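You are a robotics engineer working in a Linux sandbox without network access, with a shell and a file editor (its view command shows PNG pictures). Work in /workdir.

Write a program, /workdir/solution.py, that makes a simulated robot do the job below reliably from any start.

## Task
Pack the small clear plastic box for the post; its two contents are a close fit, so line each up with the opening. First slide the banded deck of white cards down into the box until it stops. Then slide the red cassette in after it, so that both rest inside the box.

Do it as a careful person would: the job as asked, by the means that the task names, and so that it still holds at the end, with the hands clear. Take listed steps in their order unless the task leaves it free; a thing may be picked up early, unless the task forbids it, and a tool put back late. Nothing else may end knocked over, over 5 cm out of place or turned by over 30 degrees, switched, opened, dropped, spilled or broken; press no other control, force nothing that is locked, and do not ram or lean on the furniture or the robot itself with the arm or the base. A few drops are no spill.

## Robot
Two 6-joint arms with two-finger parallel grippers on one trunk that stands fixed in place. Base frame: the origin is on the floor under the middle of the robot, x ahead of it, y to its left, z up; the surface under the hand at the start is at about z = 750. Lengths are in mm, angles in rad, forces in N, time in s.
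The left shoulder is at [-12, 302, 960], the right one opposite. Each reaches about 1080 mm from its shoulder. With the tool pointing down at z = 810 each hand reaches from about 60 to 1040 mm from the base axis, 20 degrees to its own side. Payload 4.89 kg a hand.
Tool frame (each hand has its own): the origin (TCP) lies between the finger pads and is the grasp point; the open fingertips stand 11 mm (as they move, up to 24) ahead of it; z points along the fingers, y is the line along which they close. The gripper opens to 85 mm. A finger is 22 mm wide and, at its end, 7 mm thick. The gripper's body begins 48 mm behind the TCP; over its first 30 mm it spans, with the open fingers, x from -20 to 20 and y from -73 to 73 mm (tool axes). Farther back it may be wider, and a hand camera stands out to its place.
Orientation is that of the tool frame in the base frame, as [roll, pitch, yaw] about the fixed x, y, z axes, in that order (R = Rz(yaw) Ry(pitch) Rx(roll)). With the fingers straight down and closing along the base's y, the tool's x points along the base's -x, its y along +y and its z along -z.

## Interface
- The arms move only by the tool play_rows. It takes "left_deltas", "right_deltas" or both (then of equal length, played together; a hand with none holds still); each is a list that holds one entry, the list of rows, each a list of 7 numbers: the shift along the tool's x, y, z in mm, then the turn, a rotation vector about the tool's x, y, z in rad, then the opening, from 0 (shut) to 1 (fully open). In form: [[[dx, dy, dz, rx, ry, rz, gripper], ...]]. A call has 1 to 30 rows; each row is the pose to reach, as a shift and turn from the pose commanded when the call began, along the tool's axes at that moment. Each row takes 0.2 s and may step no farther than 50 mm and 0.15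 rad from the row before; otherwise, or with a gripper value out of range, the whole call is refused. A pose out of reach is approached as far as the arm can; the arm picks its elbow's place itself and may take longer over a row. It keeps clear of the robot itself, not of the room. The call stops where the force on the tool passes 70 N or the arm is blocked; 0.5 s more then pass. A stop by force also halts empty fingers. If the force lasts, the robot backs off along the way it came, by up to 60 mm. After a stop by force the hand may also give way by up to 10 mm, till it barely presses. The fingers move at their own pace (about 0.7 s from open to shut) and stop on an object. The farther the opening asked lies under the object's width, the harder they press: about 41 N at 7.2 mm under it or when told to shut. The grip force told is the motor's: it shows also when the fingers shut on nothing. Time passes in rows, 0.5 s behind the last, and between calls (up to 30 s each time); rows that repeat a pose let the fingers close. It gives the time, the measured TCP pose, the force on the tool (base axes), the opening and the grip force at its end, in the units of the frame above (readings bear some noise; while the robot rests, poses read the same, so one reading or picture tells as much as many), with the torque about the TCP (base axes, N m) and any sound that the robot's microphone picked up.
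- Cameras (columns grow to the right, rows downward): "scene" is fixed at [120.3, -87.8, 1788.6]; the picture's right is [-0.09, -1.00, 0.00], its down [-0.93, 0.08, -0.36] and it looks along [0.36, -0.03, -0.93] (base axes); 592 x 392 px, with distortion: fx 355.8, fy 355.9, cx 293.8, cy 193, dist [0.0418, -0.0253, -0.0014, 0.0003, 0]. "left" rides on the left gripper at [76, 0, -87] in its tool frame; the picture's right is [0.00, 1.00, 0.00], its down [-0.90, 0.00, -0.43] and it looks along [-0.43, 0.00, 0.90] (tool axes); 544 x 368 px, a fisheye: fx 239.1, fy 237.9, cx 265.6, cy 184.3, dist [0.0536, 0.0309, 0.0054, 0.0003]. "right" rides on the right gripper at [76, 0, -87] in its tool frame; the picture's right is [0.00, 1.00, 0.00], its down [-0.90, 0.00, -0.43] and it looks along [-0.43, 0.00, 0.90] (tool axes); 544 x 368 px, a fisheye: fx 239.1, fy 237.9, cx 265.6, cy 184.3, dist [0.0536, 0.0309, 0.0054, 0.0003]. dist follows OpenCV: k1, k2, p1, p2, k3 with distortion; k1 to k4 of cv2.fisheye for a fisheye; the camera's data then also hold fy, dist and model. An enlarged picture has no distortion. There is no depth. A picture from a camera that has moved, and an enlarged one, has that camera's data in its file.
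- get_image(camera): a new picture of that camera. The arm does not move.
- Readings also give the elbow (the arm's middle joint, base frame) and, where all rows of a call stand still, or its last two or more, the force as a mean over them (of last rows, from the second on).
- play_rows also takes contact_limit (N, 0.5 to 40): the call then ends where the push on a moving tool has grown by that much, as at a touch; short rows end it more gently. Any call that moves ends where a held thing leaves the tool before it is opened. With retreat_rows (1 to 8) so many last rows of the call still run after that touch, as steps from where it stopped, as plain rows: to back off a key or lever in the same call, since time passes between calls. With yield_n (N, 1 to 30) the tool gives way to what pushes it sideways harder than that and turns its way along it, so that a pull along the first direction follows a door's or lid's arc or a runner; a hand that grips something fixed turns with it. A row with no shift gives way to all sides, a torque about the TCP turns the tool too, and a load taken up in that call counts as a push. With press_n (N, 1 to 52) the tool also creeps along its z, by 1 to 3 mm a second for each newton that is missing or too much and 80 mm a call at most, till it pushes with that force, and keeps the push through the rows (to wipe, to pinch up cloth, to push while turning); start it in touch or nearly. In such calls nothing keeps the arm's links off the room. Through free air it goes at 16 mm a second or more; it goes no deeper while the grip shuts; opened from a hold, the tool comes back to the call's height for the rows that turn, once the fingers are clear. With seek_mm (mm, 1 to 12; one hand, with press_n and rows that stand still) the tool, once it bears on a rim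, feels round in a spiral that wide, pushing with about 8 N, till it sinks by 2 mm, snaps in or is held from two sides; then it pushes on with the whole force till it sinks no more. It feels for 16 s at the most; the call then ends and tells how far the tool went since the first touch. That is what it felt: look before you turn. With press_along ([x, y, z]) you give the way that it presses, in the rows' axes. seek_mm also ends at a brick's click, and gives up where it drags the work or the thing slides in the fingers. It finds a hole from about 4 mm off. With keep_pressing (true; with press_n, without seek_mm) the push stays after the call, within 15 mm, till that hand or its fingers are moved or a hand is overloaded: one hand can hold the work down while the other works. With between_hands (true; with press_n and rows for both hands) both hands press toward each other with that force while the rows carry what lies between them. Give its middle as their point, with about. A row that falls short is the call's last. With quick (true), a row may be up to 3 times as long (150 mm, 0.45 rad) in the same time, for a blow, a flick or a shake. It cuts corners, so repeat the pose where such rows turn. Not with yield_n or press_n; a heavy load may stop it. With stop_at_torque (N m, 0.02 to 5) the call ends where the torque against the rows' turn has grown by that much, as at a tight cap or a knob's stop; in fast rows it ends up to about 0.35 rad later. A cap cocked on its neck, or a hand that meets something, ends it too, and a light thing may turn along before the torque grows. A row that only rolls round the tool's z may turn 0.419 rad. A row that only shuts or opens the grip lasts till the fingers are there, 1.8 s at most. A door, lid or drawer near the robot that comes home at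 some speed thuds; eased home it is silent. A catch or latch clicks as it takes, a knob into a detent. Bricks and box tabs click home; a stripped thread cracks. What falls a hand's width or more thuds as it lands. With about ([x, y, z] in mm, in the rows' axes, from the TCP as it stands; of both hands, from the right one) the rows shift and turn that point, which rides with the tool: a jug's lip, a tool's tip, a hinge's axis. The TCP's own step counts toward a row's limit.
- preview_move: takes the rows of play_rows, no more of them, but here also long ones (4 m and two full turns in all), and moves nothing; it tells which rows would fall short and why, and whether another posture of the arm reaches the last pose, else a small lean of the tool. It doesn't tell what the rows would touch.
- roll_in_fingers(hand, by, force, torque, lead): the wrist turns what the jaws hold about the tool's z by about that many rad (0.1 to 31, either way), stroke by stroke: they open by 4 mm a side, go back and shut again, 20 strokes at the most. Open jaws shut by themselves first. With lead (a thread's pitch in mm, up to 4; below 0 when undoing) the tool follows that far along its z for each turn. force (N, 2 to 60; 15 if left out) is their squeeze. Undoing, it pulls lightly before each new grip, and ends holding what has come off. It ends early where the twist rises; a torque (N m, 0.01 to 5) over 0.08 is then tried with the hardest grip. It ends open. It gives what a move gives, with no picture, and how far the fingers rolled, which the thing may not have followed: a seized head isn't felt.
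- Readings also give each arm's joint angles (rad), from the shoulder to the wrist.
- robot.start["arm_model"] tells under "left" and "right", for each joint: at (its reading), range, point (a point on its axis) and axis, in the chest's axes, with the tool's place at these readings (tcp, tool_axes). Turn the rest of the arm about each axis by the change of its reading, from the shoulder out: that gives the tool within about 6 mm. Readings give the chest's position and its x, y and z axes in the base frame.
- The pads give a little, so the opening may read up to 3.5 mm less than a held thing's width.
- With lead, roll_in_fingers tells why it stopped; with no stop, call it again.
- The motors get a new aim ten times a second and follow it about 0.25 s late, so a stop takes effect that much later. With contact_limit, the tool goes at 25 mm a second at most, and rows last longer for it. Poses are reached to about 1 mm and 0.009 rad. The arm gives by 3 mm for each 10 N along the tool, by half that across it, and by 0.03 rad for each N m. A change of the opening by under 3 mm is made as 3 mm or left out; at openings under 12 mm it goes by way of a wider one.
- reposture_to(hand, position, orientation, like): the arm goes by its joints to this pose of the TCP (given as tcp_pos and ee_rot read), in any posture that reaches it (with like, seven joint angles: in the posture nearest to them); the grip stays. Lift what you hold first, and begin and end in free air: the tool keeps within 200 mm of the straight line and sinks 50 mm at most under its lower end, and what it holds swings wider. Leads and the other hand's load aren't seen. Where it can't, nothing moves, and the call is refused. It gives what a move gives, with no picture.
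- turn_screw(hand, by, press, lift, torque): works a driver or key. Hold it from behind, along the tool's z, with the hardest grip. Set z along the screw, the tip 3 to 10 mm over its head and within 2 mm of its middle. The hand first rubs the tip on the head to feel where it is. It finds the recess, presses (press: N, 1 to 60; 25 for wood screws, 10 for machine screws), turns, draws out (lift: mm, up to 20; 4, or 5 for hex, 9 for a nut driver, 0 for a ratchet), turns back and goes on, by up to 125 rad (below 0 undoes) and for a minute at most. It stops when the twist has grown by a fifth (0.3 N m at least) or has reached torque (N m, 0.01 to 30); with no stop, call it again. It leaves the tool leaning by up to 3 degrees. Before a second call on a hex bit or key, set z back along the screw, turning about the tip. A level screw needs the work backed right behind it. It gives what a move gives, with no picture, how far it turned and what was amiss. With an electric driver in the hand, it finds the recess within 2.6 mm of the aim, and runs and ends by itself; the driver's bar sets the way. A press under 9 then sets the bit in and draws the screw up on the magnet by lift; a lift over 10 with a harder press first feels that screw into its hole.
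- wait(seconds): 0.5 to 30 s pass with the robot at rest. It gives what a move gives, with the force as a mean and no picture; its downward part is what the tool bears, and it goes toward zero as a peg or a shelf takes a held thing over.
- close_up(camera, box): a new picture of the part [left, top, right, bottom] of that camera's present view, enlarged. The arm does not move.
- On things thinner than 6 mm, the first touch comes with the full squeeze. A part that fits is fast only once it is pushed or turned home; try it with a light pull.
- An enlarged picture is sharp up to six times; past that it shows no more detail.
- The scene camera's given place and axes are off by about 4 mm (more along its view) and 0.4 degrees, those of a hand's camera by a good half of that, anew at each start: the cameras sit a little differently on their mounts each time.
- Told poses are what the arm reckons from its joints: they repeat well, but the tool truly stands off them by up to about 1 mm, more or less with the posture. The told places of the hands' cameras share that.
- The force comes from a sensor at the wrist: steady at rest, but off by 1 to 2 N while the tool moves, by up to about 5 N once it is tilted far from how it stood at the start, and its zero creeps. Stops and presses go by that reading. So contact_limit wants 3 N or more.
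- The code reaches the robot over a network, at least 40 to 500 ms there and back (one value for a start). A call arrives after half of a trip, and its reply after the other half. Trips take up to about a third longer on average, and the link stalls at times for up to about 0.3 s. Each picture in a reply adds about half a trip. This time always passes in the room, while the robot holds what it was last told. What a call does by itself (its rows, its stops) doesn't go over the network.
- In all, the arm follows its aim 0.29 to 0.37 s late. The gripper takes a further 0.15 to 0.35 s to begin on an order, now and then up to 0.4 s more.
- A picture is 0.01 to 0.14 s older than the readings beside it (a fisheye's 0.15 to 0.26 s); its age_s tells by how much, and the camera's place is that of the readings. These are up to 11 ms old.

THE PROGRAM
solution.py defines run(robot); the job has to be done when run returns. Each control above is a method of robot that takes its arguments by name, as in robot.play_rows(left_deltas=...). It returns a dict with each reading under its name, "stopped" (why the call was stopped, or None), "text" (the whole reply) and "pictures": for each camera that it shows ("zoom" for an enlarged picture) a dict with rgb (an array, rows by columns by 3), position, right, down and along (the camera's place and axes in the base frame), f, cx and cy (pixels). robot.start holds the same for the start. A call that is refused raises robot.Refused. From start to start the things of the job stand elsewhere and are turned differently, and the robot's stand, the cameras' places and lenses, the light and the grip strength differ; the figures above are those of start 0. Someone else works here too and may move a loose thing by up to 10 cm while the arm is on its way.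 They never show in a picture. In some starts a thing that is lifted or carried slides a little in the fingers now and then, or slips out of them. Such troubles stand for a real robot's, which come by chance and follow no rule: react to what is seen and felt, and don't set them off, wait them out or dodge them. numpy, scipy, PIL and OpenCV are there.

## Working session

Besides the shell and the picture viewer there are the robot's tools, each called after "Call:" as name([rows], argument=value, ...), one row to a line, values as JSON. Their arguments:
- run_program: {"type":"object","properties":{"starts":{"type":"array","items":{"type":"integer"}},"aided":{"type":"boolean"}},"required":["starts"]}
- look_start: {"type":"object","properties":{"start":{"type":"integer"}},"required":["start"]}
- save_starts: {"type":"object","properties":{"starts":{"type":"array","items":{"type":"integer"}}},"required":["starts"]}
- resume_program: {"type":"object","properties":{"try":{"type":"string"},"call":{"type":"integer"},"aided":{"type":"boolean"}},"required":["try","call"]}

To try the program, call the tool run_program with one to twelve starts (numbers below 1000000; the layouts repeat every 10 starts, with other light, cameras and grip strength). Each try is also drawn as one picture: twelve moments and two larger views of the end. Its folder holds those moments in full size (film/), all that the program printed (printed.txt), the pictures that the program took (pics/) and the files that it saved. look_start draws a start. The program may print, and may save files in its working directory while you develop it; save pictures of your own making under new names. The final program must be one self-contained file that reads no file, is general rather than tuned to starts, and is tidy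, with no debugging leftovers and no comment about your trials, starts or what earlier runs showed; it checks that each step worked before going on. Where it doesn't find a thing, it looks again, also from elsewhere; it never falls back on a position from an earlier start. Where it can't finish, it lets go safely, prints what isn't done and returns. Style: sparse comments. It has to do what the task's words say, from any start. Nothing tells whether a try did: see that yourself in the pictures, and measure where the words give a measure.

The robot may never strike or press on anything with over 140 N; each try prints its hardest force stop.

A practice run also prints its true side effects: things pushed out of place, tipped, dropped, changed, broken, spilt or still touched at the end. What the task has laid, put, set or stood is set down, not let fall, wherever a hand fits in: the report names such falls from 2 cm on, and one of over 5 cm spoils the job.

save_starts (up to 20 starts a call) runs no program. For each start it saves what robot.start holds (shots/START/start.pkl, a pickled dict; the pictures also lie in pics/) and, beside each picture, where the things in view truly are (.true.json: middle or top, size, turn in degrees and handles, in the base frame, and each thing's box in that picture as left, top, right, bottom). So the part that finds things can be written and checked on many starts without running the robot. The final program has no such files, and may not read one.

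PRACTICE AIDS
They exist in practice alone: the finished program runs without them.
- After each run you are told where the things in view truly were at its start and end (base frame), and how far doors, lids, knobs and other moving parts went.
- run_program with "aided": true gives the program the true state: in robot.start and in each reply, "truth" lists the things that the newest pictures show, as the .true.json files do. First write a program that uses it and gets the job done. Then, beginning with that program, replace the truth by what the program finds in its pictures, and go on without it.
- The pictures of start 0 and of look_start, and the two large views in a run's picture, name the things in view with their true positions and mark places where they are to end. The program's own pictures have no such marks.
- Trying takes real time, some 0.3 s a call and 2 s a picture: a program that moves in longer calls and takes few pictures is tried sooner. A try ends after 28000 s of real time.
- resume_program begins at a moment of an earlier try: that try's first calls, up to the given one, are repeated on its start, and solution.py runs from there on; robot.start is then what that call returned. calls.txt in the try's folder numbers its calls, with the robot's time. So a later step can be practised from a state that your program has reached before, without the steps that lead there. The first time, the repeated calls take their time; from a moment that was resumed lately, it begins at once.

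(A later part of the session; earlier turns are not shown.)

Call:
run_program(starts=[200,201,202,203,204,205,206,207,208,209,215,312], aided=false)

```text
start 200: the program ran to its end; ended at 171 s after 75 calls; force stops 0; side effects: none; picture: runs/021_start200/film.png
truly, at the start (base frame, mm): banded card deck middle [343.0, 55.0, 755.0], turned -24.0 degrees; clear card box top [762.0, -358.0, 784.0], turned -110.0 degrees; cassette middle [430.0, -417.0, 755.0], turned 29.0 degrees; fourth octave d key middle [628.0, 11.0, 799.0], turned to -0.0 degrees (shut 0.0, open 3.0); fourth octave e key middle [627.0, -15.0, 799.0], turned to -0.0 degrees (shut 0.0, open 3.0); fourth octave c key middle [626.0, 37.0, 799.0], turned to -0.0 degrees (shut 0.0, open 3.0); fourth octave f key middle [626.0, -35.0, 799.0], turned to -0.0 degrees (shut 0.0, open 3.0); third octave b key middle [624.0, 57.0, 799.0], turned to -0.0 degrees (shut 0.0, open 3.0); fourth octave d sharp key middle [659.0, -3.0, 804.0], turned to -0.0 degrees (shut 0.0, open 3.0); fourth octave c sharp key middle [659.0, 26.0, 804.0], turned to -0.0 degrees (shut 0.0, open 3.0); fourth octave g key middle [628.0, -60.0, 799.0], turned to -0.0 degrees (shut 0.0, open 3.0); third octave a key middle [625.0, 82.0, 799.0], turned to -0.0 degrees (shut 0.0, open 3.0); fourth octave f sharp key middle [660.0, -45.0, 804.0], turned to -0.0 degrees (shut 0.0, open 3.0); third octave a sharp key middle [658.0, 68.0, 804.0], turned to -0.0 degrees (shut 0.0, open 3.0); fourth octave a key middle [629.0, -86.0, 799.0], turned to -0.0 degrees (shut 0.0, open 3.0); fourth octave g sharp key middle [661.0, -72.0, 804.0], turned to -0.0 degrees (shut 0.0, open 3.0)
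truly, at the end (base frame, mm): banded card deck middle [762.0, -353.0, 791.0], turned -110.0 degrees; clear card box top [761.0, -356.0, 784.0], turned -109.0 degrees; cassette middle [760.0, -359.0, 801.0], turned 71.0 degrees; mug middle [595.0, -380.0, 803.0], turned 110.0 degrees; first octave b key middle [617.0, 392.0, 799.0], turned to -0.0 degrees (shut 0.0, open 3.0); first octave a key middle [618.0, 417.0, 799.0], turned to -0.0 degrees (shut 0.0, open 3.0); second octave c key middle [619.0, 373.0, 799.0], turned to -0.0 degrees (shut 0.0, open 3.0); first octave g key middle [618.0, 443.0, 799.0], turned to -0.0 degrees (shut 0.0, open 3.0); first octave f key middle [616.0, 469.0, 799.0], turned to -0.0 degrees (shut 0.0, open 3.0); second octave d key middle [621.0, 347.0, 799.0], turned to -0.0 degrees (shut 0.0, open 3.0); second octave e key middle [620.0, 320.0, 799.0], turned to -0.0 degrees (shut 0.0, open 3.0); first octave e key middle [617.0, 488.0, 799.0], turned to -0.0 degrees (shut 0.0, open 3.0); second octave f key middle [619.0, 301.0, 799.0], turned to -0.0 degrees (shut 0.0, open 3.0); first octave a sharp key middle [651.0, 404.0, 804.0], turned to -0.0 degrees (shut 0.0, open 3.0); first octave g sharp key middle [650.0, 431.0, 804.0], turned to -0.0 degrees (shut 0.0, open 3.0); first octave d key middle [617.0, 514.0, 799.0], turned to -0.0 degrees (shut 0.0, open 3.0)
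truly, parts that move: fourth octave d key turns from 0 (shut) to 3 (open) degrees: -0 at the start, -0 to -0 on the way, -0 at the end; fourth octave e key turns from 0 (shut) to 3 (open) degrees: -0 at the start, -0 to -0 on the way, -0 at the end; fourth octave c key turns from 0 (shut) to 3 (open) degrees: -0 at the start, -0 to -0 on the way, -0 at the end; fourth octave f key turns from 0 (shut) to 3 (open) degrees: -0 at the start, -0 to -0 on the way, -0 at the end; third octave b key turns from 0 (shut) to 3 (open) degrees: -0 at the start, -0 to -0 on the way, -0 at the end; fourth octave d sharp key turns from 0 (shut) to 3 (open) degrees: -0 at the start, -0 to -0 on the way, -0 at the end; fourth octave c sharp key turns from 0 (shut) to 3 (open) degrees: -0 at the start, -0 to -0 on the way, -0 at the end; fourth octave g key turns from 0 (shut) to 3 (open) degrees: -0 at the start, -0 to -0 on the way, -0 at the end
the deck is in the box
the cassette is in the box

start 201: the program ran to its end; ended at 267 s after 124 calls; force stops 0; side effects: none; picture: runs/021_start201/film.png
truly, at the start (base frame, mm): banded card deck middle [401.0, -9.0, 755.0], turned 87.0 degrees; clear card box top [812.0, -358.0, 784.0], turned -110.0 degrees; cassette middle [421.0, -342.0, 755.0], turned -15.0 degrees; fourth octave f key middle [676.0, -35.0, 799.0], turned to -0.0 degrees (shut 0.0, open 3.0); fourth octave e key middle [677.0, -15.0, 799.0], turned to -0.0 degrees (shut 0.0, open 3.0); fourth octave d key middle [678.0, 11.0, 799.0], turned to -0.0 degrees (shut 0.0, open 3.0); fourth octave g key middle [678.0, -60.0, 799.0], turned to -0.0 degrees (shut 0.0, open 3.0); fourth octave c key middle [676.0, 37.0, 799.0], turned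 to -0.0 degrees (shut 0.0, open 3.0); fourth octave a key middle [679.0, -86.0, 799.0], turned to -0.0 degrees (shut 0.0, open 3.0); third octave b key middle [674.0, 57.0, 799.0], turned to -0.0 degrees (shut 0.0, open 3.0); fourth octave d sharp key middle [709.0, -3.0, 804.0], turned to -0.0 degrees (shut 0.0, open 3.0); fourth octave f sharp key middle [710.0, -45.0, 804.0], turned to -0.0 degrees (shut 0.0, open 3.0); fourth octave c sharp key middle [709.0, 26.0, 804.0], turned to -0.0 degrees (shut 0.0, open 3.0); fourth octave b key middle [678.0, -111.0, 799.0], turned to -0.0 degrees (shut 0.0, open 3.0); fourth octave g sharp key middle [711.0, -72.0, 804.0], turned to -0.0 degrees (shut 0.0, open 3.0); third octave a key middle [675.0, 82.0, 799.0], turned to -0.0 degrees (shut 0.0, open 3.0)
truly, at the end (base frame, mm): banded card deck middle [815.0, -354.0, 791.0], turned 69.0 degrees; clear card box top [813.0, -357.0, 784.0], turned -110.0 degrees; cassette middle [812.0, -360.0, 801.0], turned -110.0 degrees; mug middle [645.0, -380.0, 803.0], turned 110.0 degrees; first octave b key middle [667.0, 392.0, 799.0], turned to -0.0 degrees (shut 0.0, open 3.0); first octave a key middle [668.0, 417.0, 799.0], turned to -0.0 degrees (shut 0.0, open 3.0); second octave c key middle [669.0, 373.0, 799.0], turned to -0.0 degrees (shut 0.0, open 3.0); first octave g key middle [668.0, 443.0, 799.0], turned to -0.0 degrees (shut 0.0, open 3.0); first octave f key middle [666.0, 469.0, 799.0], turned to -0.0 degrees (shut 0.0, open 3.0); second octave d key middle [671.0, 347.0, 799.0], turned to -0.0 degrees (shut 0.0, open 3.0); first octave e key middle [667.0, 488.0, 799.0], turned to -0.0 degrees (shut 0.0, open 3.0); second octave e key middle [670.0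, 320.0, 799.0], turned to -0.0 degrees (shut 0.0, open 3.0); second octave f key middle [669.0, 301.0, 799.0], turned to -0.0 degrees (shut 0.0, open 3.0); first octave d key middle [667.0, 514.0, 799.0], turned to -0.0 degrees (shut 0.0, open 3.0); first octave a sharp key middle [701.0, 404.0, 804.0], turned to -0.0 degrees (shut 0.0, open 3.0); first octave g sharp key middle [700.0, 431.0, 804.0], turned to -0.0 degrees (shut 0.0, open 3.0)
truly, parts that move: fourth octave f key turns from 0 (shut) to 3 (open) degrees: -0 at the start, -0 to -0 on the way, -0 at the end; fourth octave e key turns from 0 (shut) to 3 (open) degrees: -0 at the start, -0 to -0 on the way, -0 at the end; fourth octave d key turns from 0 (shut) to 3 (open) degrees: -0 at the start, -0 to -0 on the way, -0 at the end; fourth octave g key turns from 0 (shut) to 3 (open) degrees: -0 at the start, -0 to -0 on the way, -0 at the end; fourth octave c key turns from 0 (shut) to 3 (open) degrees: -0 at the start, -0 to -0 on the way, -0 at the end; fourth octave a key turns from 0 (shut) to 3 (open) degrees: -0 at the start, -0 to -0 on the way, -0 at the end; third octave b key turns from 0 (shut) to 3 (open) degrees: -0 at the start, -0 to -0 on the way, -0 at the end; fourth octave d sharp key turns from 0 (shut) to 3 (open) degrees: -0 at the start, -0 to -0 on the way, -0 at the end
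the deck slipped out of the fingers
the cassette slipped out of the fingers
the cassette slipped out of the fingers
the cassette slipped out of the fingers
the deck is in the box
the cassette is in the box

start 202: the program ran to its end; ended at 232 s after 93 calls; force stops 0; side effects: none; picture: runs/021_start202/film.png
truly, at the start (base frame, mm): banded card deck middle [434.0, 69.0, 755.0], turned -168.0 degrees; clear card box top [812.0, -408.0, 784.0], turned -110.0 degrees; cassette middle [338.0, -109.0, 755.0], turned 108.0 degrees; mug middle [645.0, -430.0, 803.0], turned 110.0 degrees; coaster middle [645.0, -430.0, 753.0], turned -90.0 degrees; third octave e key middle [674.0, 103.0, 799.0], turned to -0.0 degrees (shut 0.0, open 3.0); third octave f key middle [673.0, 83.0, 799.0], turned to -0.0 degrees (shut 0.0, open 3.0); third octave d key middle [674.0, 129.0, 799.0], turned to -0.0 degrees (shut 0.0, open 3.0); third octave g key middle [675.0, 58.0, 799.0], turned to -0.0 degrees (shut 0.0, open 3.0); third octave c key middle [673.0, 155.0, 799.0], turned to -0.0 degrees (shut 0.0, open 3.0); second octave b key middle [671.0, 174.0, 799.0], turned to -0.0 degrees (shut 0.0, open 3.0); third octave a key middle [675.0, 32.0, 799.0], turned to -0.0 degrees (shut 0.0, open 3.0); third octave d sharp key middle [706.0, 115.0, 804.0], turned to -0.0 degrees (shut 0.0, open 3.0); third octave f sharp key middle [707.0, 73.0, 804.0], turned to -0.0 degrees (shut 0.0, open 3.0); third octave c sharp key middle [705.0, 144.0, 804.0], turned to -0.0 degrees (shut 0.0, open 3.0); second octave a key middle [672.0, 200.0, 799.0], turned to -0.0 degrees (shut 0.0, open 3.0)
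truly, at the end (base frame, mm): banded card deck middle [813.0, -404.0, 791.0], turned 69.0 degrees; clear card box top [812.0, -407.0, 784.0], turned -110.0 degrees; cassette middle [811.0, -408.0, 801.0], turned 70.0 degrees; mug middle [645.0, -430.0, 803.0], turned 110.0 degrees; first octave f key middle [666.0, 419.0, 799.0], turned to -0.0 degrees (shut 0.0, open 3.0); first octave g key middle [668.0, 393.0, 799.0], turned to -0.0 degrees (shut 0.0, open 3.0); first octave e key middle [667.0, 438.0, 799.0], turned to -0.0 degrees (shut 0.0, open 3.0); first octave a key middle [668.0, 367.0, 799.0], turned to -0.0 degrees (shut 0.0, open 3.0); volume slider middle [655.0, 523.0, 813.0], slid to 22.0 (shut 0.0, open 44.0); first octave b key middle [667.0, 342.0, 799.0], turned to -0.0 degrees (shut 0.0, open 3.0); first octave d key middle [667.0, 464.0, 799.0], turned to -0.0 degrees (shut 0.0, open 3.0); second octave c key middle [669.0, 323.0, 799.0], turned to -0.0 degrees (shut 0.0, open 3.0); first octave c key middle [665.0, 490.0, 799.0], turned to -0.0 degrees (shut 0.0, open 3.0); second octave d key middle [671.0, 297.0, 799.0], turned to -0.0 degrees (shut 0.0, open 3.0); first octave f sharp key middle [700.0, 409.0, 804.0], turned to -0.0 degrees (shut 0.0, open 3.0); first octave g sharp key middle [700.0, 381.0, 804.0], turned to -0.0 degrees (shut 0.0, open 3.0)
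truly, parts that move: third octave e key turns from 0 (shut) to 3 (open) degrees: -0 at the start, -0 to -0 on the way, -0 at the end; third octave f key turns from 0 (shut) to 3 (open) degrees: -0 at the start, -0 to -0 on the way, -0 at the end; third octave d key turns from 0 (shut) to 3 (open) degrees: -0 at the start, -0 to -0 on the way, -0 at the end; third octave g key turns from 0 (shut) to 3 (open) degrees: -0 at the start, -0 to -0 on the way, -0 at the end; third octave c key turns from 0 (shut) to 3 (open) degrees: -0 at the start, -0 to -0 on the way, -0 at the end; second octave b key turns from 0 (shut) to 3 (open) degrees: -0 at the start, -0 to -0 on the way, -0 at the end; third octave a key turns from 0 (shut) to 3 (open) degrees: -0 at the start, -0 to -0 on the way, -0 at the end; third octave d sharp key turns from 0 (shut) to 3 (open) degrees: -0 at the start, -0 to -0 on the way, -0 at the end
the deck slipped out of the fingers
the cassette is not where it was
the deck is in the box
the cassette is in the box

start 203: the program ran to its end; ended at 193 s after 93 calls; force stops 0; side effects: none; picture: runs/021_start203/film.png
truly, at the start (base frame, mm): banded card deck middle [340.0, -46.0, 755.0], turned 58.0 degrees; clear card box top [762.0, -358.0, 784.0], turned -110.0 degrees; cassette middle [489.0, -179.0, 755.0], turned -112.0 degrees; fourth octave c sharp key middle [659.0, 26.0, 804.0], turned to -0.0 degrees (shut 0.0, open 3.0); third octave a sharp key middle [658.0, 68.0, 804.0], turned to -0.0 degrees (shut 0.0, open 3.0); fourth octave d sharp key middle [659.0, -3.0, 804.0], turned to -0.0 degrees (shut 0.0, open 3.0); fourth octave c key middle [626.0, 37.0, 799.0], turned to -0.0 degrees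 (shut 0.0, open 3.0); third octave b key middle [624.0, 57.0, 799.0], turned to -0.0 degrees (shut 0.0, open 3.0); fourth octave d key middle [628.0, 11.0, 799.0], turned to -0.0 degrees (shut 0.0, open 3.0); third octave g sharp key middle [657.0, 96.0, 804.0], turned to -0.0 degrees (shut 0.0, open 3.0); third octave a key middle [625.0, 82.0, 799.0], turned to -0.0 degrees (shut 0.0, open 3.0); fourth octave e key middle [627.0, -15.0, 799.0], turned to -0.0 degrees (shut 0.0, open 3.0); fourth octave f sharp key middle [660.0, -45.0, 804.0], turned to -0.0 degrees (shut 0.0, open 3.0); fourth octave f key middle [626.0, -35.0, 799.0], turned to -0.0 degrees (shut 0.0, open 3.0); third octave g key middle [625.0, 108.0, 799.0], turned to -0.0 degrees (shut 0.0, open 3.0); third octave f sharp key middle [657.0, 123.0, 804.0], turned to -0.0 degrees (shut 0.0, open 3.0)
truly, at the end (base frame, mm): banded card deck middle [764.0, -356.0, 791.0], turned -111.0 degrees; clear card box top [764.0, -358.0, 784.0], turned -111.0 degrees; cassette middle [763.0, -360.0, 801.0], turned -111.0 degrees; mug middle [595.0, -380.0, 803.0], turned 110.0 degrees; first octave b key middle [617.0, 392.0, 799.0], turned to -0.0 degrees (shut 0.0, open 3.0); first octave a key middle [618.0, 417.0, 799.0], turned to -0.0 degrees (shut 0.0, open 3.0); second octave c key middle [619.0, 373.0, 799.0], turned to -0.0 degrees (shut 0.0, open 3.0); first octave g key middle [618.0, 443.0, 799.0], turned to -0.0 degrees (shut 0.0, open 3.0); first octave f key middle [616.0, 469.0, 799.0], turned to -0.0 degrees (shut 0.0, open 3.0); second octave d key middle [621.0, 347.0, 799.0], turned to -0.0 degrees (shut 0.0, open 3.0); second octave e key middle [620.0, 320.0, 799.0], turned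 to -0.0 degrees (shut 0.0, open 3.0); first octave e key middle [617.0, 488.0, 799.0], turned to -0.0 degrees (shut 0.0, open 3.0); second octave f key middle [619.0, 301.0, 799.0], turned to -0.0 degrees (shut 0.0, open 3.0); first octave a sharp key middle [651.0, 404.0, 804.0], turned to -0.0 degrees (shut 0.0, open 3.0); first octave g sharp key middle [650.0, 431.0, 804.0], turned to -0.0 degrees (shut 0.0, open 3.0); first octave d key middle [617.0, 514.0, 799.0], turned to -0.0 degrees (shut 0.0, open 3.0)
truly, parts that move: fourth octave c sharp key turns from 0 (shut) to 3 (open) degrees: -0 at the start, -0 to -0 on the way, -0 at the end; third octave a sharp key turns from 0 (shut) to 3 (open) degrees: -0 at the start, -0 to -0 on the way, -0 at the end; fourth octave d sharp key turns from 0 (shut) to 3 (open) degrees: -0 at the start, -0 to -0 on the way, -0 at the end; fourth octave c key turns from 0 (shut) to 3 (open) degrees: -0 at the start, -0 to -0 on the way, -0 at the end; third octave b key turns from 0 (shut) to 3 (open) degrees: -0 at the start, -0 to -0 on the way, -0 at the end; fourth octave d key turns from 0 (shut) to 3 (open) degrees: -0 at the start, -0 to -0 on the way, -0 at the end; third octave g sharp key turns from 0 (shut) to 3 (open) degrees: -0 at the start, -0 to -0 on the way, -0 at the end; third octave a key turns from 0 (shut) to 3 (open) degrees: -0 at the start, -0 to -0 on the way, -0 at the end
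the cassette is not where it was
the cassette slipped out of the fingers
the deck is in the box
the cassette is in the box

start 204: the program ran to its end; ended at 165 s after 75 calls; force stops 0; side effects: none; picture: runs/021_start204/film.png
truly, at the start (base frame, mm): banded card deck middle [467.0, -94.0, 755.0], turned 167.0 degrees; clear card box top [762.0, -358.0, 784.0], turned -110.0 degrees; cassette middle [344.0, -490.0, 755.0], turned -93.0 degrees; fourth octave f key middle [626.0, -35.0, 799.0], turned to -0.0 degrees (shut 0.0, open 3.0); fourth octave g key middle [628.0, -60.0, 799.0], turned to -0.0 degrees (shut 0.0, open 3.0); fourth octave e key middle [627.0, -15.0, 799.0], turned to -0.0 degrees (shut 0.0, open 3.0); fourth octave a key middle [629.0, -86.0, 799.0], turned to -0.0 degrees (shut 0.0, open 3.0); fourth octave d key middle [628.0, 11.0, 799.0], turned to -0.0 degrees (shut 0.0, open 3.0); fourth octave f sharp key middle [660.0, -45.0, 804.0], turned to -0.0 degrees (shut 0.0, open 3.0); fourth octave g sharp key middle [661.0, -72.0, 804.0], turned to -0.0 degrees (shut 0.0, open 3.0); fourth octave d sharp key middle [659.0, -3.0, 804.0], turned to -0.0 degrees (shut 0.0, open 3.0); fourth octave b key middle [628.0, -111.0, 799.0], turned to -0.0 degrees (shut 0.0, open 3.0); fourth octave c key middle [626.0, 37.0, 799.0], turned to -0.0 degrees (shut 0.0, open 3.0); fourth octave a sharp key middle [662.0, -100.0, 804.0], turned to -0.0 degrees (shut 0.0, open 3.0); fourth octave c sharp key middle [659.0, 26.0, 804.0], turned to -0.0 degrees (shut 0.0, open 3.0); third octave b key middle [624.0, 57.0, 799.0], turned to -0.0 degrees (shut 0.0, open 3.0)
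truly, at the end (base frame, mm): banded card deck middle [762.0, -352.0, 791.0], turned -111.0 degrees; clear card box top [762.0, -356.0, 784.0], turned -110.0 degrees; cassette middle [761.0, -358.0, 801.0], turned 70.0 degrees; mug middle [595.0, -380.0, 803.0], turned 110.0 degrees; first octave b key middle [617.0, 392.0, 799.0], turned to -0.0 degrees (shut 0.0, open 3.0); first octave a key middle [618.0, 417.0, 799.0], turned to -0.0 degrees (shut 0.0, open 3.0); second octave c key middle [619.0, 373.0, 799.0], turned to -0.0 degrees (shut 0.0, open 3.0); first octave g key middle [618.0, 443.0, 799.0], turned to -0.0 degrees (shut 0.0, open 3.0); first octave f key middle [616.0, 469.0, 799.0], turned to -0.0 degrees (shut 0.0, open 3.0); second octave d key middle [621.0, 347.0, 799.0], turned to -0.0 degrees (shut 0.0, open 3.0); second octave e key middle [620.0, 320.0, 799.0], turned to -0.0 degrees (shut 0.0, open 3.0); first octave e key middle [617.0, 488.0, 799.0], turned to -0.0 degrees (shut 0.0, open 3.0); second octave f key middle [619.0, 301.0, 799.0], turned to -0.0 degrees (shut 0.0, open 3.0); first octave a sharp key middle [651.0, 404.0, 804.0], turned to -0.0 degrees (shut 0.0, open 3.0); first octave g sharp key middle [650.0, 431.0, 804.0], turned to -0.0 degrees (shut 0.0, open 3.0); first octave d key middle [617.0, 514.0, 799.0], turned to -0.0 degrees (shut 0.0, open 3.0)
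truly, parts that move: fourth octave f key turns from 0 (shut) to 3 (open) degrees: -0 at the start, -0 to -0 on the way, -0 at the end; fourth octave g key turns from 0 (shut) to 3 (open) degrees: -0 at the start, -0 to -0 on the way, -0 at the end; fourth octave e key turns from 0 (shut) to 3 (open) degrees: -0 at the start, -0 to -0 on the way, -0 at the end; fourth octave a key turns from 0 (shut) to 3 (open) degrees: -0 at the start, -0 to -0 on the way, -0 at the end; fourth octave d key turns from 0 (shut) to 3 (open) degrees: -0 at the start, -0 to -0 on the way, -0 at the end; fourth octave f sharp key turns from 0 (shut) to 3 (open) degrees: -0 at the start, -0 to -0 on the way, -0 at the end; fourth octave g sharp key turns from 0 (shut) to 3 (open) degrees: -0 at the start, -0 to -0 on the way, -0 at the end; fourth octave d sharp key turns from 0 (shut) to 3 (open) degrees: -0 at the start, -0 to -0 on the way, -0 at the end
the deck is in the box
the cassette is in the box

start 205: the program ran to its end; ended at 238 s after 97 calls; force stops 0; side effects: none; picture: runs/021_start205/film.png
truly, at the start (base frame, mm): banded card deck middle [783.0, 128.0, 755.0], turned 2.0 degrees; clear card box top [1062.0, -358.0, 784.0], turned -110.0 degrees; cassette middle [619.0, -390.0, 755.0], turned -66.0 degrees
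truly, at the end (base frame, mm): banded card deck middle [1060.0, -358.0, 791.0], turned -111.0 degrees; clear card box top [1062.0, -358.0, 784.0], turned -113.0 degrees; cassette middle [1063.0, -355.0, 801.0], turned -113.0 degrees
truly, parts that move: laptop lid turns from 0 (shut) to 110 (open) degrees: -0 at the start, -0 to -0 on the way, -0 at the end; notebook cover turns from 0 (shut) to 178 (open) degrees: -0 at the start, -0 to -0 on the way, -0 at the end; fifth octave c key turns from 0 (shut) to 3 (open) degrees: -0 at the start, -0 to -0 on the way, -0 at the end; fourth octave a sharp key turns from 0 (shut) to 3 (open) degrees: -0 at the start, -0 to -0 on the way, -0 at the end; fourth octave b key turns from 0 (shut) to 3 (open) degrees: -0 at the start, -0 to -0 on the way, -0 at the end; fourth octave g sharp key turns from 0 (shut) to 3 (open) degrees: -0 at the start, -0 to -0 on the way, -0 at the end; fourth octave a key turns from 0 (shut) to 3 (open) degrees: -0 at the start, -0 to -0 on the way, -0 at the end; fourth octave g key turns from 0 (shut) to 3 (open) degrees: -0 at the start, -0 to -0 on the way, -0 at the end
the cassette slipped out of the fingers
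the cassette slipped out of the fingers
the deck is in the box
the cassette is in the box

start 206: the program ran to its end; ended at 250 s after 100 calls; force stops 0; side effects: none; picture: runs/021_start206/film.png
truly, at the start (base frame, mm): banded card deck middle [368.0, -13.0, 755.0], turned 122.0 degrees; clear card box top [762.0, -358.0, 784.0], turned -110.0 degrees; cassette middle [349.0, -461.0, 755.0], turned 22.0 degrees; fourth octave f key middle [626.0, -35.0, 799.0], turned to -0.0 degrees (shut 0.0, open 3.0); fourth octave g key middle [628.0, -60.0, 799.0], turned to -0.0 degrees (shut 0.0, open 3.0); fourth octave e key middle [627.0, -15.0, 799.0], turned to -0.0 degrees (shut 0.0, open 3.0); fourth octave a key middle [629.0, -86.0, 799.0], turned to -0.0 degrees (shut 0.0, open 3.0); fourth octave d key middle [628.0, 11.0, 799.0], turned to -0.0 degrees (shut 0.0, open 3.0); fourth octave b key middle [628.0, -111.0, 799.0], turned to -0.0 degrees (shut 0.0, open 3.0); fourth octave c key middle [626.0, 37.0, 799.0], turned to -0.0 degrees (shut 0.0, open 3.0); fourth octave f sharp key middle [660.0, -45.0, 804.0], turned to -0.0 degrees (shut 0.0, open 3.0); third octave b key middle [624.0, 56.0, 799.0], turned to -0.0 degrees (shut 0.0, open 3.0); fourth octave g sharp key middle [661.0, -72.0, 804.0], turned to -0.0 degrees (shut 0.0, open 3.0); fourth octave d sharp key middle [659.0, -3.0, 804.0], turned to -0.0 degrees (shut 0.0, open 3.0); fifth octave c key middle [637.0, -133.0, 799.0], turned to -0.0 degrees (shut 0.0, open 3.0); fourth octave a sharp key middle [661.0, -100.0, 804.0], turned to -0.0 degrees (shut 0.0, open 3.0)
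truly, at the end (base frame, mm): banded card deck middle [763.0, -354.0, 791.0], turned -111.0 degrees; clear card box top [763.0, -358.0, 784.0], turned -110.0 degrees; cassette middle [762.0, -360.0, 801.0], turned -110.0 degrees; mug middle [595.0, -380.0, 803.0], turned 110.0 degrees; first octave b key middle [617.0, 392.0, 799.0], turned to -0.0 degrees (shut 0.0, open 3.0); first octave a key middle [618.0, 417.0, 799.0], turned to -0.0 degrees (shut 0.0, open 3.0); second octave c key middle [619.0, 373.0, 799.0], turned to -0.0 degrees (shut 0.0, open 3.0); first octave g key middle [618.0, 443.0, 799.0], turned to -0.0 degrees (shut 0.0, open 3.0); first octave f key middle [616.0, 469.0, 799.0], turned to -0.0 degrees (shut 0.0, open 3.0); second octave d key middle [621.0, 346.0, 799.0], turned to -0.0 degrees (shut 0.0, open 3.0); first octave e key middle [617.0, 488.0, 799.0], turned to -0.0 degrees (shut 0.0, open 3.0); second octave e key middle [620.0, 320.0, 799.0], turned to -0.0 degrees (shut 0.0, open 3.0); second octave f key middle [619.0, 301.0, 799.0], turned to -0.0 degrees (shut 0.0, open 3.0); first octave a sharp key middle [651.0, 403.0, 804.0], turned to -0.0 degrees (shut 0.0, open 3.0); first octave g sharp key middle [650.0, 431.0, 804.0], turned to -0.0 degrees (shut 0.0, open 3.0); first octave d key middle [617.0, 514.0, 799.0], turned to -0.0 degrees (shut 0.0, open 3.0)
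truly, parts that move: fourth octave f key turns from 0 (shut) to 3 (open) degrees: -0 at the start, -0 to -0 on the way, -0 at the end; fourth octave g key turns from 0 (shut) to 3 (open) degrees: -0 at the start, -0 to -0 on the way, -0 at the end; fourth octave e key turns from 0 (shut) to 3 (open) degrees: -0 at the start, -0 to -0 on the way, -0 at the end; fourth octave a key turns from 0 (shut) to 3 (open) degrees: -0 at the start, -0 to -0 on the way, -0 at the end; fourth octave d key turns from 0 (shut) to 3 (open) degrees: -0 at the start, -0 to -0 on the way, -0 at the end; fourth octave b key turns from 0 (shut) to 3 (open) degrees: -0 at the start, -0 to -0 on the way, -0 at the end; fourth octave c key turns from 0 (shut) to 3 (open) degrees: -0 at the start, -0 to -0 on the way, -0 at the end; fourth octave f sharp key turns from 0 (shut) to 3 (open) degrees: -0 at the start, -0 to -0 on the way, -0 at the end
the deck is not where it was
the deck slipped out of the fingers
the deck is not where it was
the deck is in the box
the cassette is in the box

start 207: the program ran to its end; ended at 174 s after 80 calls; force stops 0; side effects: none; picture: runs/021_start207/film.png
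truly, at the start (base frame, mm): banded card deck middle [481.0, 75.0, 755.0], turned -107.0 degrees; clear card box top [812.0, -358.0, 784.0], turned -110.0 degrees; cassette middle [437.0, -345.0, 755.0], turned -175.0 degrees; fourth octave d key middle [678.0, 11.0, 799.0], turned to -0.0 degrees (shut 0.0, open 3.0); fourth octave e key middle [677.0, -15.0, 799.0], turned to -0.0 degrees (shut 0.0, open 3.0); fourth octave c key middle [676.0, 37.0, 799.0], turned to -0.0 degrees (shut 0.0, open 3.0); fourth octave f key middle [676.0, -35.0, 799.0], turned to -0.0 degrees (shut 0.0, open 3.0); third octave b key middle [674.0, 57.0, 799.0], turned to -0.0 degrees (shut 0.0, open 3.0); fourth octave g key middle [678.0, -60.0, 799.0], turned to -0.0 degrees (shut 0.0, open 3.0); third octave a key middle [675.0, 82.0, 799.0], turned to -0.0 degrees (shut 0.0, open 3.0); fourth octave d sharp key middle [709.0, -3.0, 804.0], turned to -0.0 degrees (shut 0.0, open 3.0); fourth octave c sharp key middle [709.0, 26.0, 804.0], turned to -0.0 degrees (shut 0.0, open 3.0); mug middle [645.0, -380.0, 803.0], turned 110.0 degrees; fourth octave a key middle [679.0, -86.0, 799.0], turned to -0.0 degrees (shut 0.0, open 3.0); fourth octave f sharp key middle [710.0, -45.0, 804.0], turned to -0.0 degrees (shut 0.0, open 3.0); third octave a sharp key middle [708.0, 68.0, 804.0], turned to -0.0 degrees (shut 0.0, open 3.0)
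truly, at the end (base frame, mm): banded card deck middle [814.0, -354.0, 791.0], turned -111.0 degrees; clear card box top [813.0, -358.0, 784.0], turned -110.0 degrees; cassette middle [813.0, -358.0, 801.0], turned -110.0 degrees; mug middle [645.0, -380.0, 803.0], turned 110.0 degrees; first octave b key middle [667.0, 392.0, 799.0], turned to -0.0 degrees (shut 0.0, open 3.0); first octave a key middle [668.0, 417.0, 799.0], turned to -0.0 degrees (shut 0.0, open 3.0); second octave c key middle [669.0, 373.0, 799.0], turned to -0.0 degrees (shut 0.0, open 3.0); first octave g key middle [668.0, 443.0, 799.0], turned to -0.0 degrees (shut 0.0, open 3.0); first octave f key middle [666.0, 469.0, 799.0], turned to -0.0 degrees (shut 0.0, open 3.0); second octave d key middle [671.0, 347.0, 799.0], turned to -0.0 degrees (shut 0.0, open 3.0); first octave e key middle [667.0, 488.0, 799.0], turned to -0.0 degrees (shut 0.0, open 3.0); second octave e key middle [670.0, 320.0, 799.0], turned to -0.0 degrees (shut 0.0, open 3.0); second octave f key middle [669.0, 301.0, 799.0], turned to -0.0 degrees (shut 0.0, open 3.0); first octave d key middle [667.0, 514.0, 799.0], turned to -0.0 degrees (shut 0.0, open 3.0); first octave a sharp key middle [701.0, 404.0, 804.0], turned to -0.0 degrees (shut 0.0, open 3.0); first octave g sharp key middle [700.0, 431.0, 804.0], turned to -0.0 degrees (shut 0.0, open 3.0)
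truly, parts that move: fourth octave d key turns from 0 (shut) to 3 (open) degrees: -0 at the start, -0 to -0 on the way, -0 at the end; fourth octave e key turns from 0 (shut) to 3 (open) degrees: -0 at the start, -0 to -0 on the way, -0 at the end; fourth octave c key turns from 0 (shut) to 3 (open) degrees: -0 at the start, -0 to -0 on the way, -0 at the end; fourth octave f key turns from 0 (shut) to 3 (open) degrees: -0 at the start, -0 to -0 on the way, -0 at the end; third octave b key turns from 0 (shut) to 3 (open) degrees: -0 at the start, -0 to -0 on the way, -0 at the end; fourth octave g key turns from 0 (shut) to 3 (open) degrees: -0 at the start, -0 to -0 on the way, -0 at the end; third octave a key turns from 0 (shut) to 3 (open) degrees: -0 at the start, -0 to -0 on the way, -0 at the end; fourth octave d sharp key turns from 0 (shut) to 3 (open) degrees: -0 at the start, -0 to -0 on the way, -0 at the end
the deck is not where it was
the deck is in the box
the cassette is in the box

start 208: the program ran to its end; ended at 213 s after 103 calls; force stops 0; side effects: none; picture: runs/021_start208/film.png
truly, at the start (base frame, mm): banded card deck middle [379.0, 109.0, 755.0], turned -113.0 degrees; clear card box top [762.0, -358.0, 784.0], turned -110.0 degrees; cassette middle [305.0, -88.0, 755.0], turned 21.0 degrees; third octave f key middle [623.0, 133.0, 799.0], turned to -0.0 degrees (shut 0.0, open 3.0); third octave g key middle [625.0, 108.0, 799.0], turned to -0.0 degrees (shut 0.0, open 3.0); third octave e key middle [624.0, 153.0, 799.0], turned to -0.0 degrees (shut 0.0, open 3.0); third octave a key middle [625.0, 82.0, 799.0], turned to -0.0 degrees (shut 0.0, open 3.0); third octave d key middle [624.0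, 179.0, 799.0], turned to -0.0 degrees (shut 0.0, open 3.0); third octave f sharp key middle [657.0, 123.0, 804.0], turned to -0.0 degrees (shut 0.0, open 3.0); third octave g sharp key middle [657.0, 96.0, 804.0], turned to -0.0 degrees (shut 0.0, open 3.0); third octave d sharp key middle [656.0, 165.0, 804.0], turned to -0.0 degrees (shut 0.0, open 3.0); third octave b key middle [624.0, 57.0, 799.0], turned to -0.0 degrees (shut 0.0, open 3.0); third octave c key middle [623.0, 205.0, 799.0], turned to -0.0 degrees (shut 0.0, open 3.0); third octave a sharp key middle [658.0, 68.0, 804.0], turned to -0.0 degrees (shut 0.0, open 3.0); third octave c sharp key middle [655.0, 194.0, 804.0], turned to -0.0 degrees (shut 0.0, open 3.0); fourth octave c key middle [626.0, 37.0, 799.0], turned to -0.0 degrees (shut 0.0, open 3.0)
truly, at the end (base frame, mm): banded card deck middle [761.0, -353.0, 791.0], turned -111.0 degrees; clear card box top [762.0, -357.0, 784.0], turned -110.0 degrees; cassette middle [761.0, -359.0, 801.0], turned 70.0 degrees; mug middle [595.0, -380.0, 803.0], turned 110.0 degrees; first octave b key middle [617.0, 392.0, 799.0], turned to -0.0 degrees (shut 0.0, open 3.0); first octave a key middle [618.0, 417.0, 799.0], turned to -0.0 degrees (shut 0.0, open 3.0); second octave c key middle [619.0, 373.0, 799.0], turned to -0.0 degrees (shut 0.0, open 3.0); first octave g key middle [618.0, 443.0, 799.0], turned to -0.0 degrees (shut 0.0, open 3.0); first octave f key middle [616.0, 469.0, 799.0], turned to -0.0 degrees (shut 0.0, open 3.0); second octave d key middle [621.0, 347.0, 799.0], turned to -0.0 degrees (shut 0.0, open 3.0); first octave e key middle [617.0, 488.0, 799.0], turned to -0.0 degrees (shut 0.0, open 3.0); second octave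 e key middle [620.0, 320.0, 799.0], turned to -0.0 degrees (shut 0.0, open 3.0); second octave f key middle [619.0, 301.0, 799.0], turned to -0.0 degrees (shut 0.0, open 3.0); first octave a sharp key middle [651.0, 404.0, 804.0], turned to -0.0 degrees (shut 0.0, open 3.0); first octave g sharp key middle [650.0, 431.0, 804.0], turned to -0.0 degrees (shut 0.0, open 3.0); first octave d key middle [617.0, 514.0, 799.0], turned to -0.0 degrees (shut 0.0, open 3.0)
truly, parts that move: third octave f key turns from 0 (shut) to 3 (open) degrees: -0 at the start, -0 to -0 on the way, -0 at the end; third octave g key turns from 0 (shut) to 3 (open) degrees: -0 at the start, -0 to -0 on the way, -0 at the end; third octave e key turns from 0 (shut) to 3 (open) degrees: -0 at the start, -0 to -0 on the way, -0 at the end; third octave a key turns from 0 (shut) to 3 (open) degrees: -0 at the start, -0 to -0 on the way, -0 at the end; third octave d key turns from 0 (shut) to 3 (open) degrees: -0 at the start, -0 to -0 on the way, -0 at the end; third octave f sharp key turns from 0 (shut) to 3 (open) degrees: -0 at the start, -0 to -0 on the way, -0 at the end; third octave g sharp key turns from 0 (shut) to 3 (open) degrees: -0 at the start, -0 to -0 on the way, -0 at the end; third octave d sharp key turns from 0 (shut) to 3 (open) degrees: -0 at the start, -0 to -0 on the way, -0 at the end
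the deck is not where it was
the deck slipped out of the fingers
the cassette slipped out of the fingers
the deck is in the box
the cassette is in the box

start 209: the program ran to its end; ended at 192 s after 83 calls; force stops 0; side effects: none; picture: runs/021_start209/film.png
truly, at the start (base frame, mm): banded card deck middle [461.0, -57.0, 755.0], turned 66.0 degrees; clear card box top [762.0, -358.0, 784.0], turned -110.0 degrees; cassette middle [295.0, -296.0, 755.0], turned -2.0 degrees; fourth octave e key middle [627.0, -15.0, 799.0], turned to -0.0 degrees (shut 0.0, open 3.0); fourth octave f key middle [626.0, -35.0, 799.0], turned to -0.0 degrees (shut 0.0, open 3.0); fourth octave d key middle [628.0, 11.0, 799.0], turned to -0.0 degrees (shut 0.0, open 3.0); fourth octave g key middle [628.0, -60.0, 799.0], turned to -0.0 degrees (shut 0.0, open 3.0); fourth octave c key middle [626.0, 37.0, 799.0], turned to -0.0 degrees (shut 0.0, open 3.0); fourth octave d sharp key middle [659.0, -3.0, 804.0], turned to -0.0 degrees (shut 0.0, open 3.0); fourth octave f sharp key middle [660.0, -45.0, 804.0], turned to -0.0 degrees (shut 0.0, open 3.0); fourth octave a key middle [629.0, -86.0, 799.0], turned to -0.0 degrees (shut 0.0, open 3.0); fourth octave c sharp key middle [659.0, 26.0, 804.0], turned to -0.0 degrees (shut 0.0, open 3.0); third octave b key middle [624.0, 57.0, 799.0], turned to -0.0 degrees (shut 0.0, open 3.0); fourth octave g sharp key middle [661.0, -72.0, 804.0], turned to -0.0 degrees (shut 0.0, open 3.0); fourth octave b key middle [628.0, -111.0, 799.0], turned to -0.0 degrees (shut 0.0, open 3.0); fourth octave a sharp key middle [662.0, -100.0, 804.0], turned to -0.0 degrees (shut 0.0, open 3.0)
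truly, at the end (base frame, mm): banded card deck middle [763.0, -356.0, 791.0], turned 70.0 degrees; clear card box top [762.0, -357.0, 784.0], turned -110.0 degrees; cassette middle [761.0, -358.0, 801.0], turned 70.0 degrees; mug middle [595.0, -380.0, 803.0], turned 110.0 degrees; first octave b key middle [617.0, 392.0, 799.0], turned to -0.0 degrees (shut 0.0, open 3.0); first octave a key middle [618.0, 417.0, 799.0], turned to -0.0 degrees (shut 0.0, open 3.0); second octave c key middle [619.0, 373.0, 799.0], turned to -0.0 degrees (shut 0.0, open 3.0); first octave g key middle [618.0, 443.0, 799.0], turned to -0.0 degrees (shut 0.0, open 3.0); first octave f key middle [616.0, 469.0, 799.0], turned to -0.0 degrees (shut 0.0, open 3.0); second octave d key middle [621.0, 347.0, 799.0], turned to -0.0 degrees (shut 0.0, open 3.0); second octave e key middle [620.0, 320.0, 799.0], turned to -0.0 degrees (shut 0.0, open 3.0); first octave e key middle [617.0, 488.0, 799.0], turned to -0.0 degrees (shut 0.0, open 3.0); second octave f key middle [619.0, 301.0, 799.0], turned to -0.0 degrees (shut 0.0, open 3.0); first octave a sharp key middle [651.0, 404.0, 804.0], turned to -0.0 degrees (shut 0.0, open 3.0); first octave g sharp key middle [650.0, 431.0, 804.0], turned to -0.0 degrees (shut 0.0, open 3.0); first octave d key middle [617.0, 514.0, 799.0], turned to -0.0 degrees (shut 0.0, open 3.0)
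truly, parts that move: fourth octave e key turns from 0 (shut) to 3 (open) degrees: -0 at the start, -0 to -0 on the way, -0 at the end; fourth octave f key turns from 0 (shut) to 3 (open) degrees: -0 at the start, -0 to -0 on the way, -0 at the end; fourth octave d key turns from 0 (shut) to 3 (open) degrees: -0 at the start, -0 to -0 on the way, -0 at the end; fourth octave g key turns from 0 (shut) to 3 (open) degrees: -0 at the start, -0 to -0 on the way, -0 at the end; fourth octave c key turns from 0 (shut) to 3 (open) degrees: -0 at the start, -0 to -0 on the way, -0 at the end; fourth octave d sharp key turns from 0 (shut) to 3 (open) degrees: -0 at the start, -0 to -0 on the way, -0 at the end; fourth octave f sharp key turns from 0 (shut) to 3 (open) degrees: -0 at the start, -0 to -0 on the way, -0 at the end; fourth octave a key turns from 0 (shut) to 3 (open) degrees: -0 at the start, -0 to -0 on the way, -0 at the end
the fingers did not get down beside the cassette
the deck is in the box
the cassette is in the box

start 215: the program ran to its end; ended at 164 s after 74 calls; force stops 0; side effects: none; picture: runs/021_start215/film.png
truly, at the start (base frame, mm): banded card deck middle [783.0, 128.0, 755.0], turned 2.0 degrees; clear card box top [1062.0, -358.0, 784.0], turned -110.0 degrees; cassette middle [619.0, -390.0, 755.0], turned -66.0 degrees; third octave b key middle [924.0, 57.0, 799.0], turned to -0.0 degrees (shut 0.0, open 3.0); fourth octave c key middle [926.0, 37.0, 799.0], turned to -0.0 degrees (shut 0.0, open 3.0); third octave a key middle [925.0, 82.0, 799.0], turned to -0.0 degrees (shut 0.0, open 3.0); fourth octave d key middle [928.0, 11.0, 799.0], turned to -0.0 degrees (shut 0.0, open 3.0); fourth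 octave e key middle [927.0, -15.0, 799.0], turned to -0.0 degrees (shut 0.0, open 3.0); third octave g key middle [925.0, 108.0, 799.0], turned to -0.0 degrees (shut 0.0, open 3.0); fourth octave f key middle [926.0, -35.0, 799.0], turned to -0.0 degrees (shut 0.0, open 3.0); third octave f key middle [923.0, 133.0, 799.0], turned to -0.0 degrees (shut 0.0, open 3.0); fourth octave g key middle [928.0, -60.0, 799.0], turned to -0.0 degrees (shut 0.0, open 3.0)
truly, at the end (base frame, mm): banded card deck middle [1060.0, -357.0, 791.0], turned -110.0 degrees; clear card box top [1062.0, -359.0, 784.0], turned -111.0 degrees; cassette middle [1063.0, -354.0, 801.0], turned 69.0 degrees
truly, parts that move: third octave b key turns from 0 (shut) to 3 (open) degrees: -0 at the start, -0 to -0 on the way, -0 at the end; fourth octave c key turns from 0 (shut) to 3 (open) degrees: -0 at the start, -0 to -0 on the way, -0 at the end; third octave a key turns from 0 (shut) to 3 (open) degrees: -0 at the start, -0 to -0 on the way, -0 at the end; fourth octave d key turns from 0 (shut) to 3 (open) degrees: -0 at the start, -0 to -0 on the way, -0 at the end; fourth octave e key turns from 0 (shut) to 3 (open) degrees: -0 at the start, -0 to -0 on the way, -0 at the end; third octave g key turns from 0 (shut) to 3 (open) degrees: -0 at the start, -0 to -0 on the way, -0 at the end; fourth octave f key turns from 0 (shut) to 3 (open) degrees: -0 at the start, -0 to -0 on the way, -0 at the end; third octave f key turns from 0 (shut) to 3 (open) degrees: -0 at the start, -0 to -0 on the way, -0 at the end
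the deck is in the box
the cassette is in the box

start 312: the program ran to its end; ended at 172 s after 76 calls; force stops 0; side effects: none; picture: runs/021_start312/film.png
truly, at the start (base frame, mm): banded card deck middle [434.0, 69.0, 755.0], turned -168.0 degrees; clear card box top [812.0, -408.0, 784.0], turned -110.0 degrees; cassette middle [338.0, -109.0, 755.0], turned 108.0 degrees; third octave f key middle [673.0, 83.0, 799.0], turned to -0.0 degrees (shut 0.0, open 3.0); third octave g key middle [675.0, 58.0, 799.0], turned to -0.0 degrees (shut 0.0, open 3.0); third octave e key middle [674.0, 103.0, 799.0], turned to -0.0 degrees (shut 0.0, open 3.0); third octave a key middle [675.0, 32.0, 799.0], turned to -0.0 degrees (shut 0.0, open 3.0); third octave d key middle [674.0, 129.0, 799.0], turned to -0.0 degrees (shut 0.0, open 3.0); third octave b key middle [674.0, 7.0, 799.0], turned to -0.0 degrees (shut 0.0, open 3.0); third octave c key middle [673.0, 155.0, 799.0], turned to -0.0 degrees (shut 0.0, open 3.0); third octave f sharp key middle [707.0, 73.0, 804.0], turned to -0.0 degrees (shut 0.0, open 3.0); third octave g sharp key middle [707.0, 46.0, 804.0], turned to -0.0 degrees (shut 0.0, open 3.0); third octave d sharp key middle [706.0, 115.0, 804.0], turned to -0.0 degrees (shut 0.0, open 3.0); fourth octave c key middle [676.0, -13.0, 799.0], turned to -0.0 degrees (shut 0.0, open 3.0); second octave b key middle [671.0, 174.0, 799.0], turned to -0.0 degrees (shut 0.0, open 3.0); third octave a sharp key middle [708.0, 18.0, 804.0], turned to -0.0 degrees (shut 0.0, open 3.0)
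truly, at the end (base frame, mm): banded card deck middle [814.0, -405.0, 791.0], turned 68.0 degrees; clear card box top [812.0, -407.0, 784.0], turned -110.0 degrees; cassette middle [812.0, -409.0, 801.0], turned 70.0 degrees; mug middle [645.0, -430.0, 803.0], turned 110.0 degrees; first octave f key middle [666.0, 419.0, 799.0], turned to -0.0 degrees (shut 0.0, open 3.0); first octave g key middle [668.0, 393.0, 799.0], turned to -0.0 degrees (shut 0.0, open 3.0); first octave e key middle [667.0, 438.0, 799.0], turned to -0.0 degrees (shut 0.0, open 3.0); first octave a key middle [668.0, 367.0, 799.0], turned to -0.0 degrees (shut 0.0, open 3.0); volume slider middle [655.0, 523.0, 813.0], slid to 22.0 (shut 0.0, open 44.0); first octave b key middle [667.0, 342.0, 799.0], turned to -0.0 degrees (shut 0.0, open 3.0); first octave d key middle [667.0, 464.0, 799.0], turned to -0.0 degrees (shut 0.0, open 3.0); second octave c key middle [669.0, 323.0, 799.0], turned to -0.0 degrees (shut 0.0, open 3.0); first octave c key middle [665.0, 490.0, 799.0], turned to -0.0 degrees (shut 0.0, open 3.0); second octave d key middle [671.0, 297.0, 799.0], turned to -0.0 degrees (shut 0.0, open 3.0); first octave f sharp key middle [700.0, 409.0, 804.0], turned to -0.0 degrees (shut 0.0, open 3.0); first octave g sharp key middle [700.0, 381.0, 804.0], turned to -0.0 degrees (shut 0.0, open 3.0)
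truly, parts that move: third octave f key turns from 0 (shut) to 3 (open) degrees: -0 at the start, -0 to -0 on the way, -0 at the end; third octave g key turns from 0 (shut) to 3 (open) degrees: -0 at the start, -0 to -0 on the way, -0 at the end; third octave e key turns from 0 (shut) to 3 (open) degrees: -0 at the start, -0 to -0 on the way, -0 at the end; third octave a key turns from 0 (shut) to 3 (open) degrees: -0 at the start, -0 to -0 on the way, -0 at the end; third octave d key turns from 0 (shut) to 3 (open) degrees: -0 at the start, -0 to -0 on the way, -0 at the end; third octave b key turns from 0 (shut) to 3 (open) degrees: -0 at the start, -0 to -0 on the way, -0 at the end; third octave c key turns from 0 (shut) to 3 (open) degrees: -0 at the start, -0 to -0 on the way, -0 at the end; third octave f sharp key turns from 0 (shut) to 3 (open) degrees: -0 at the start, -0 to -0 on the way, -0 at the end
the deck is in the box
the cassette is in the box
```

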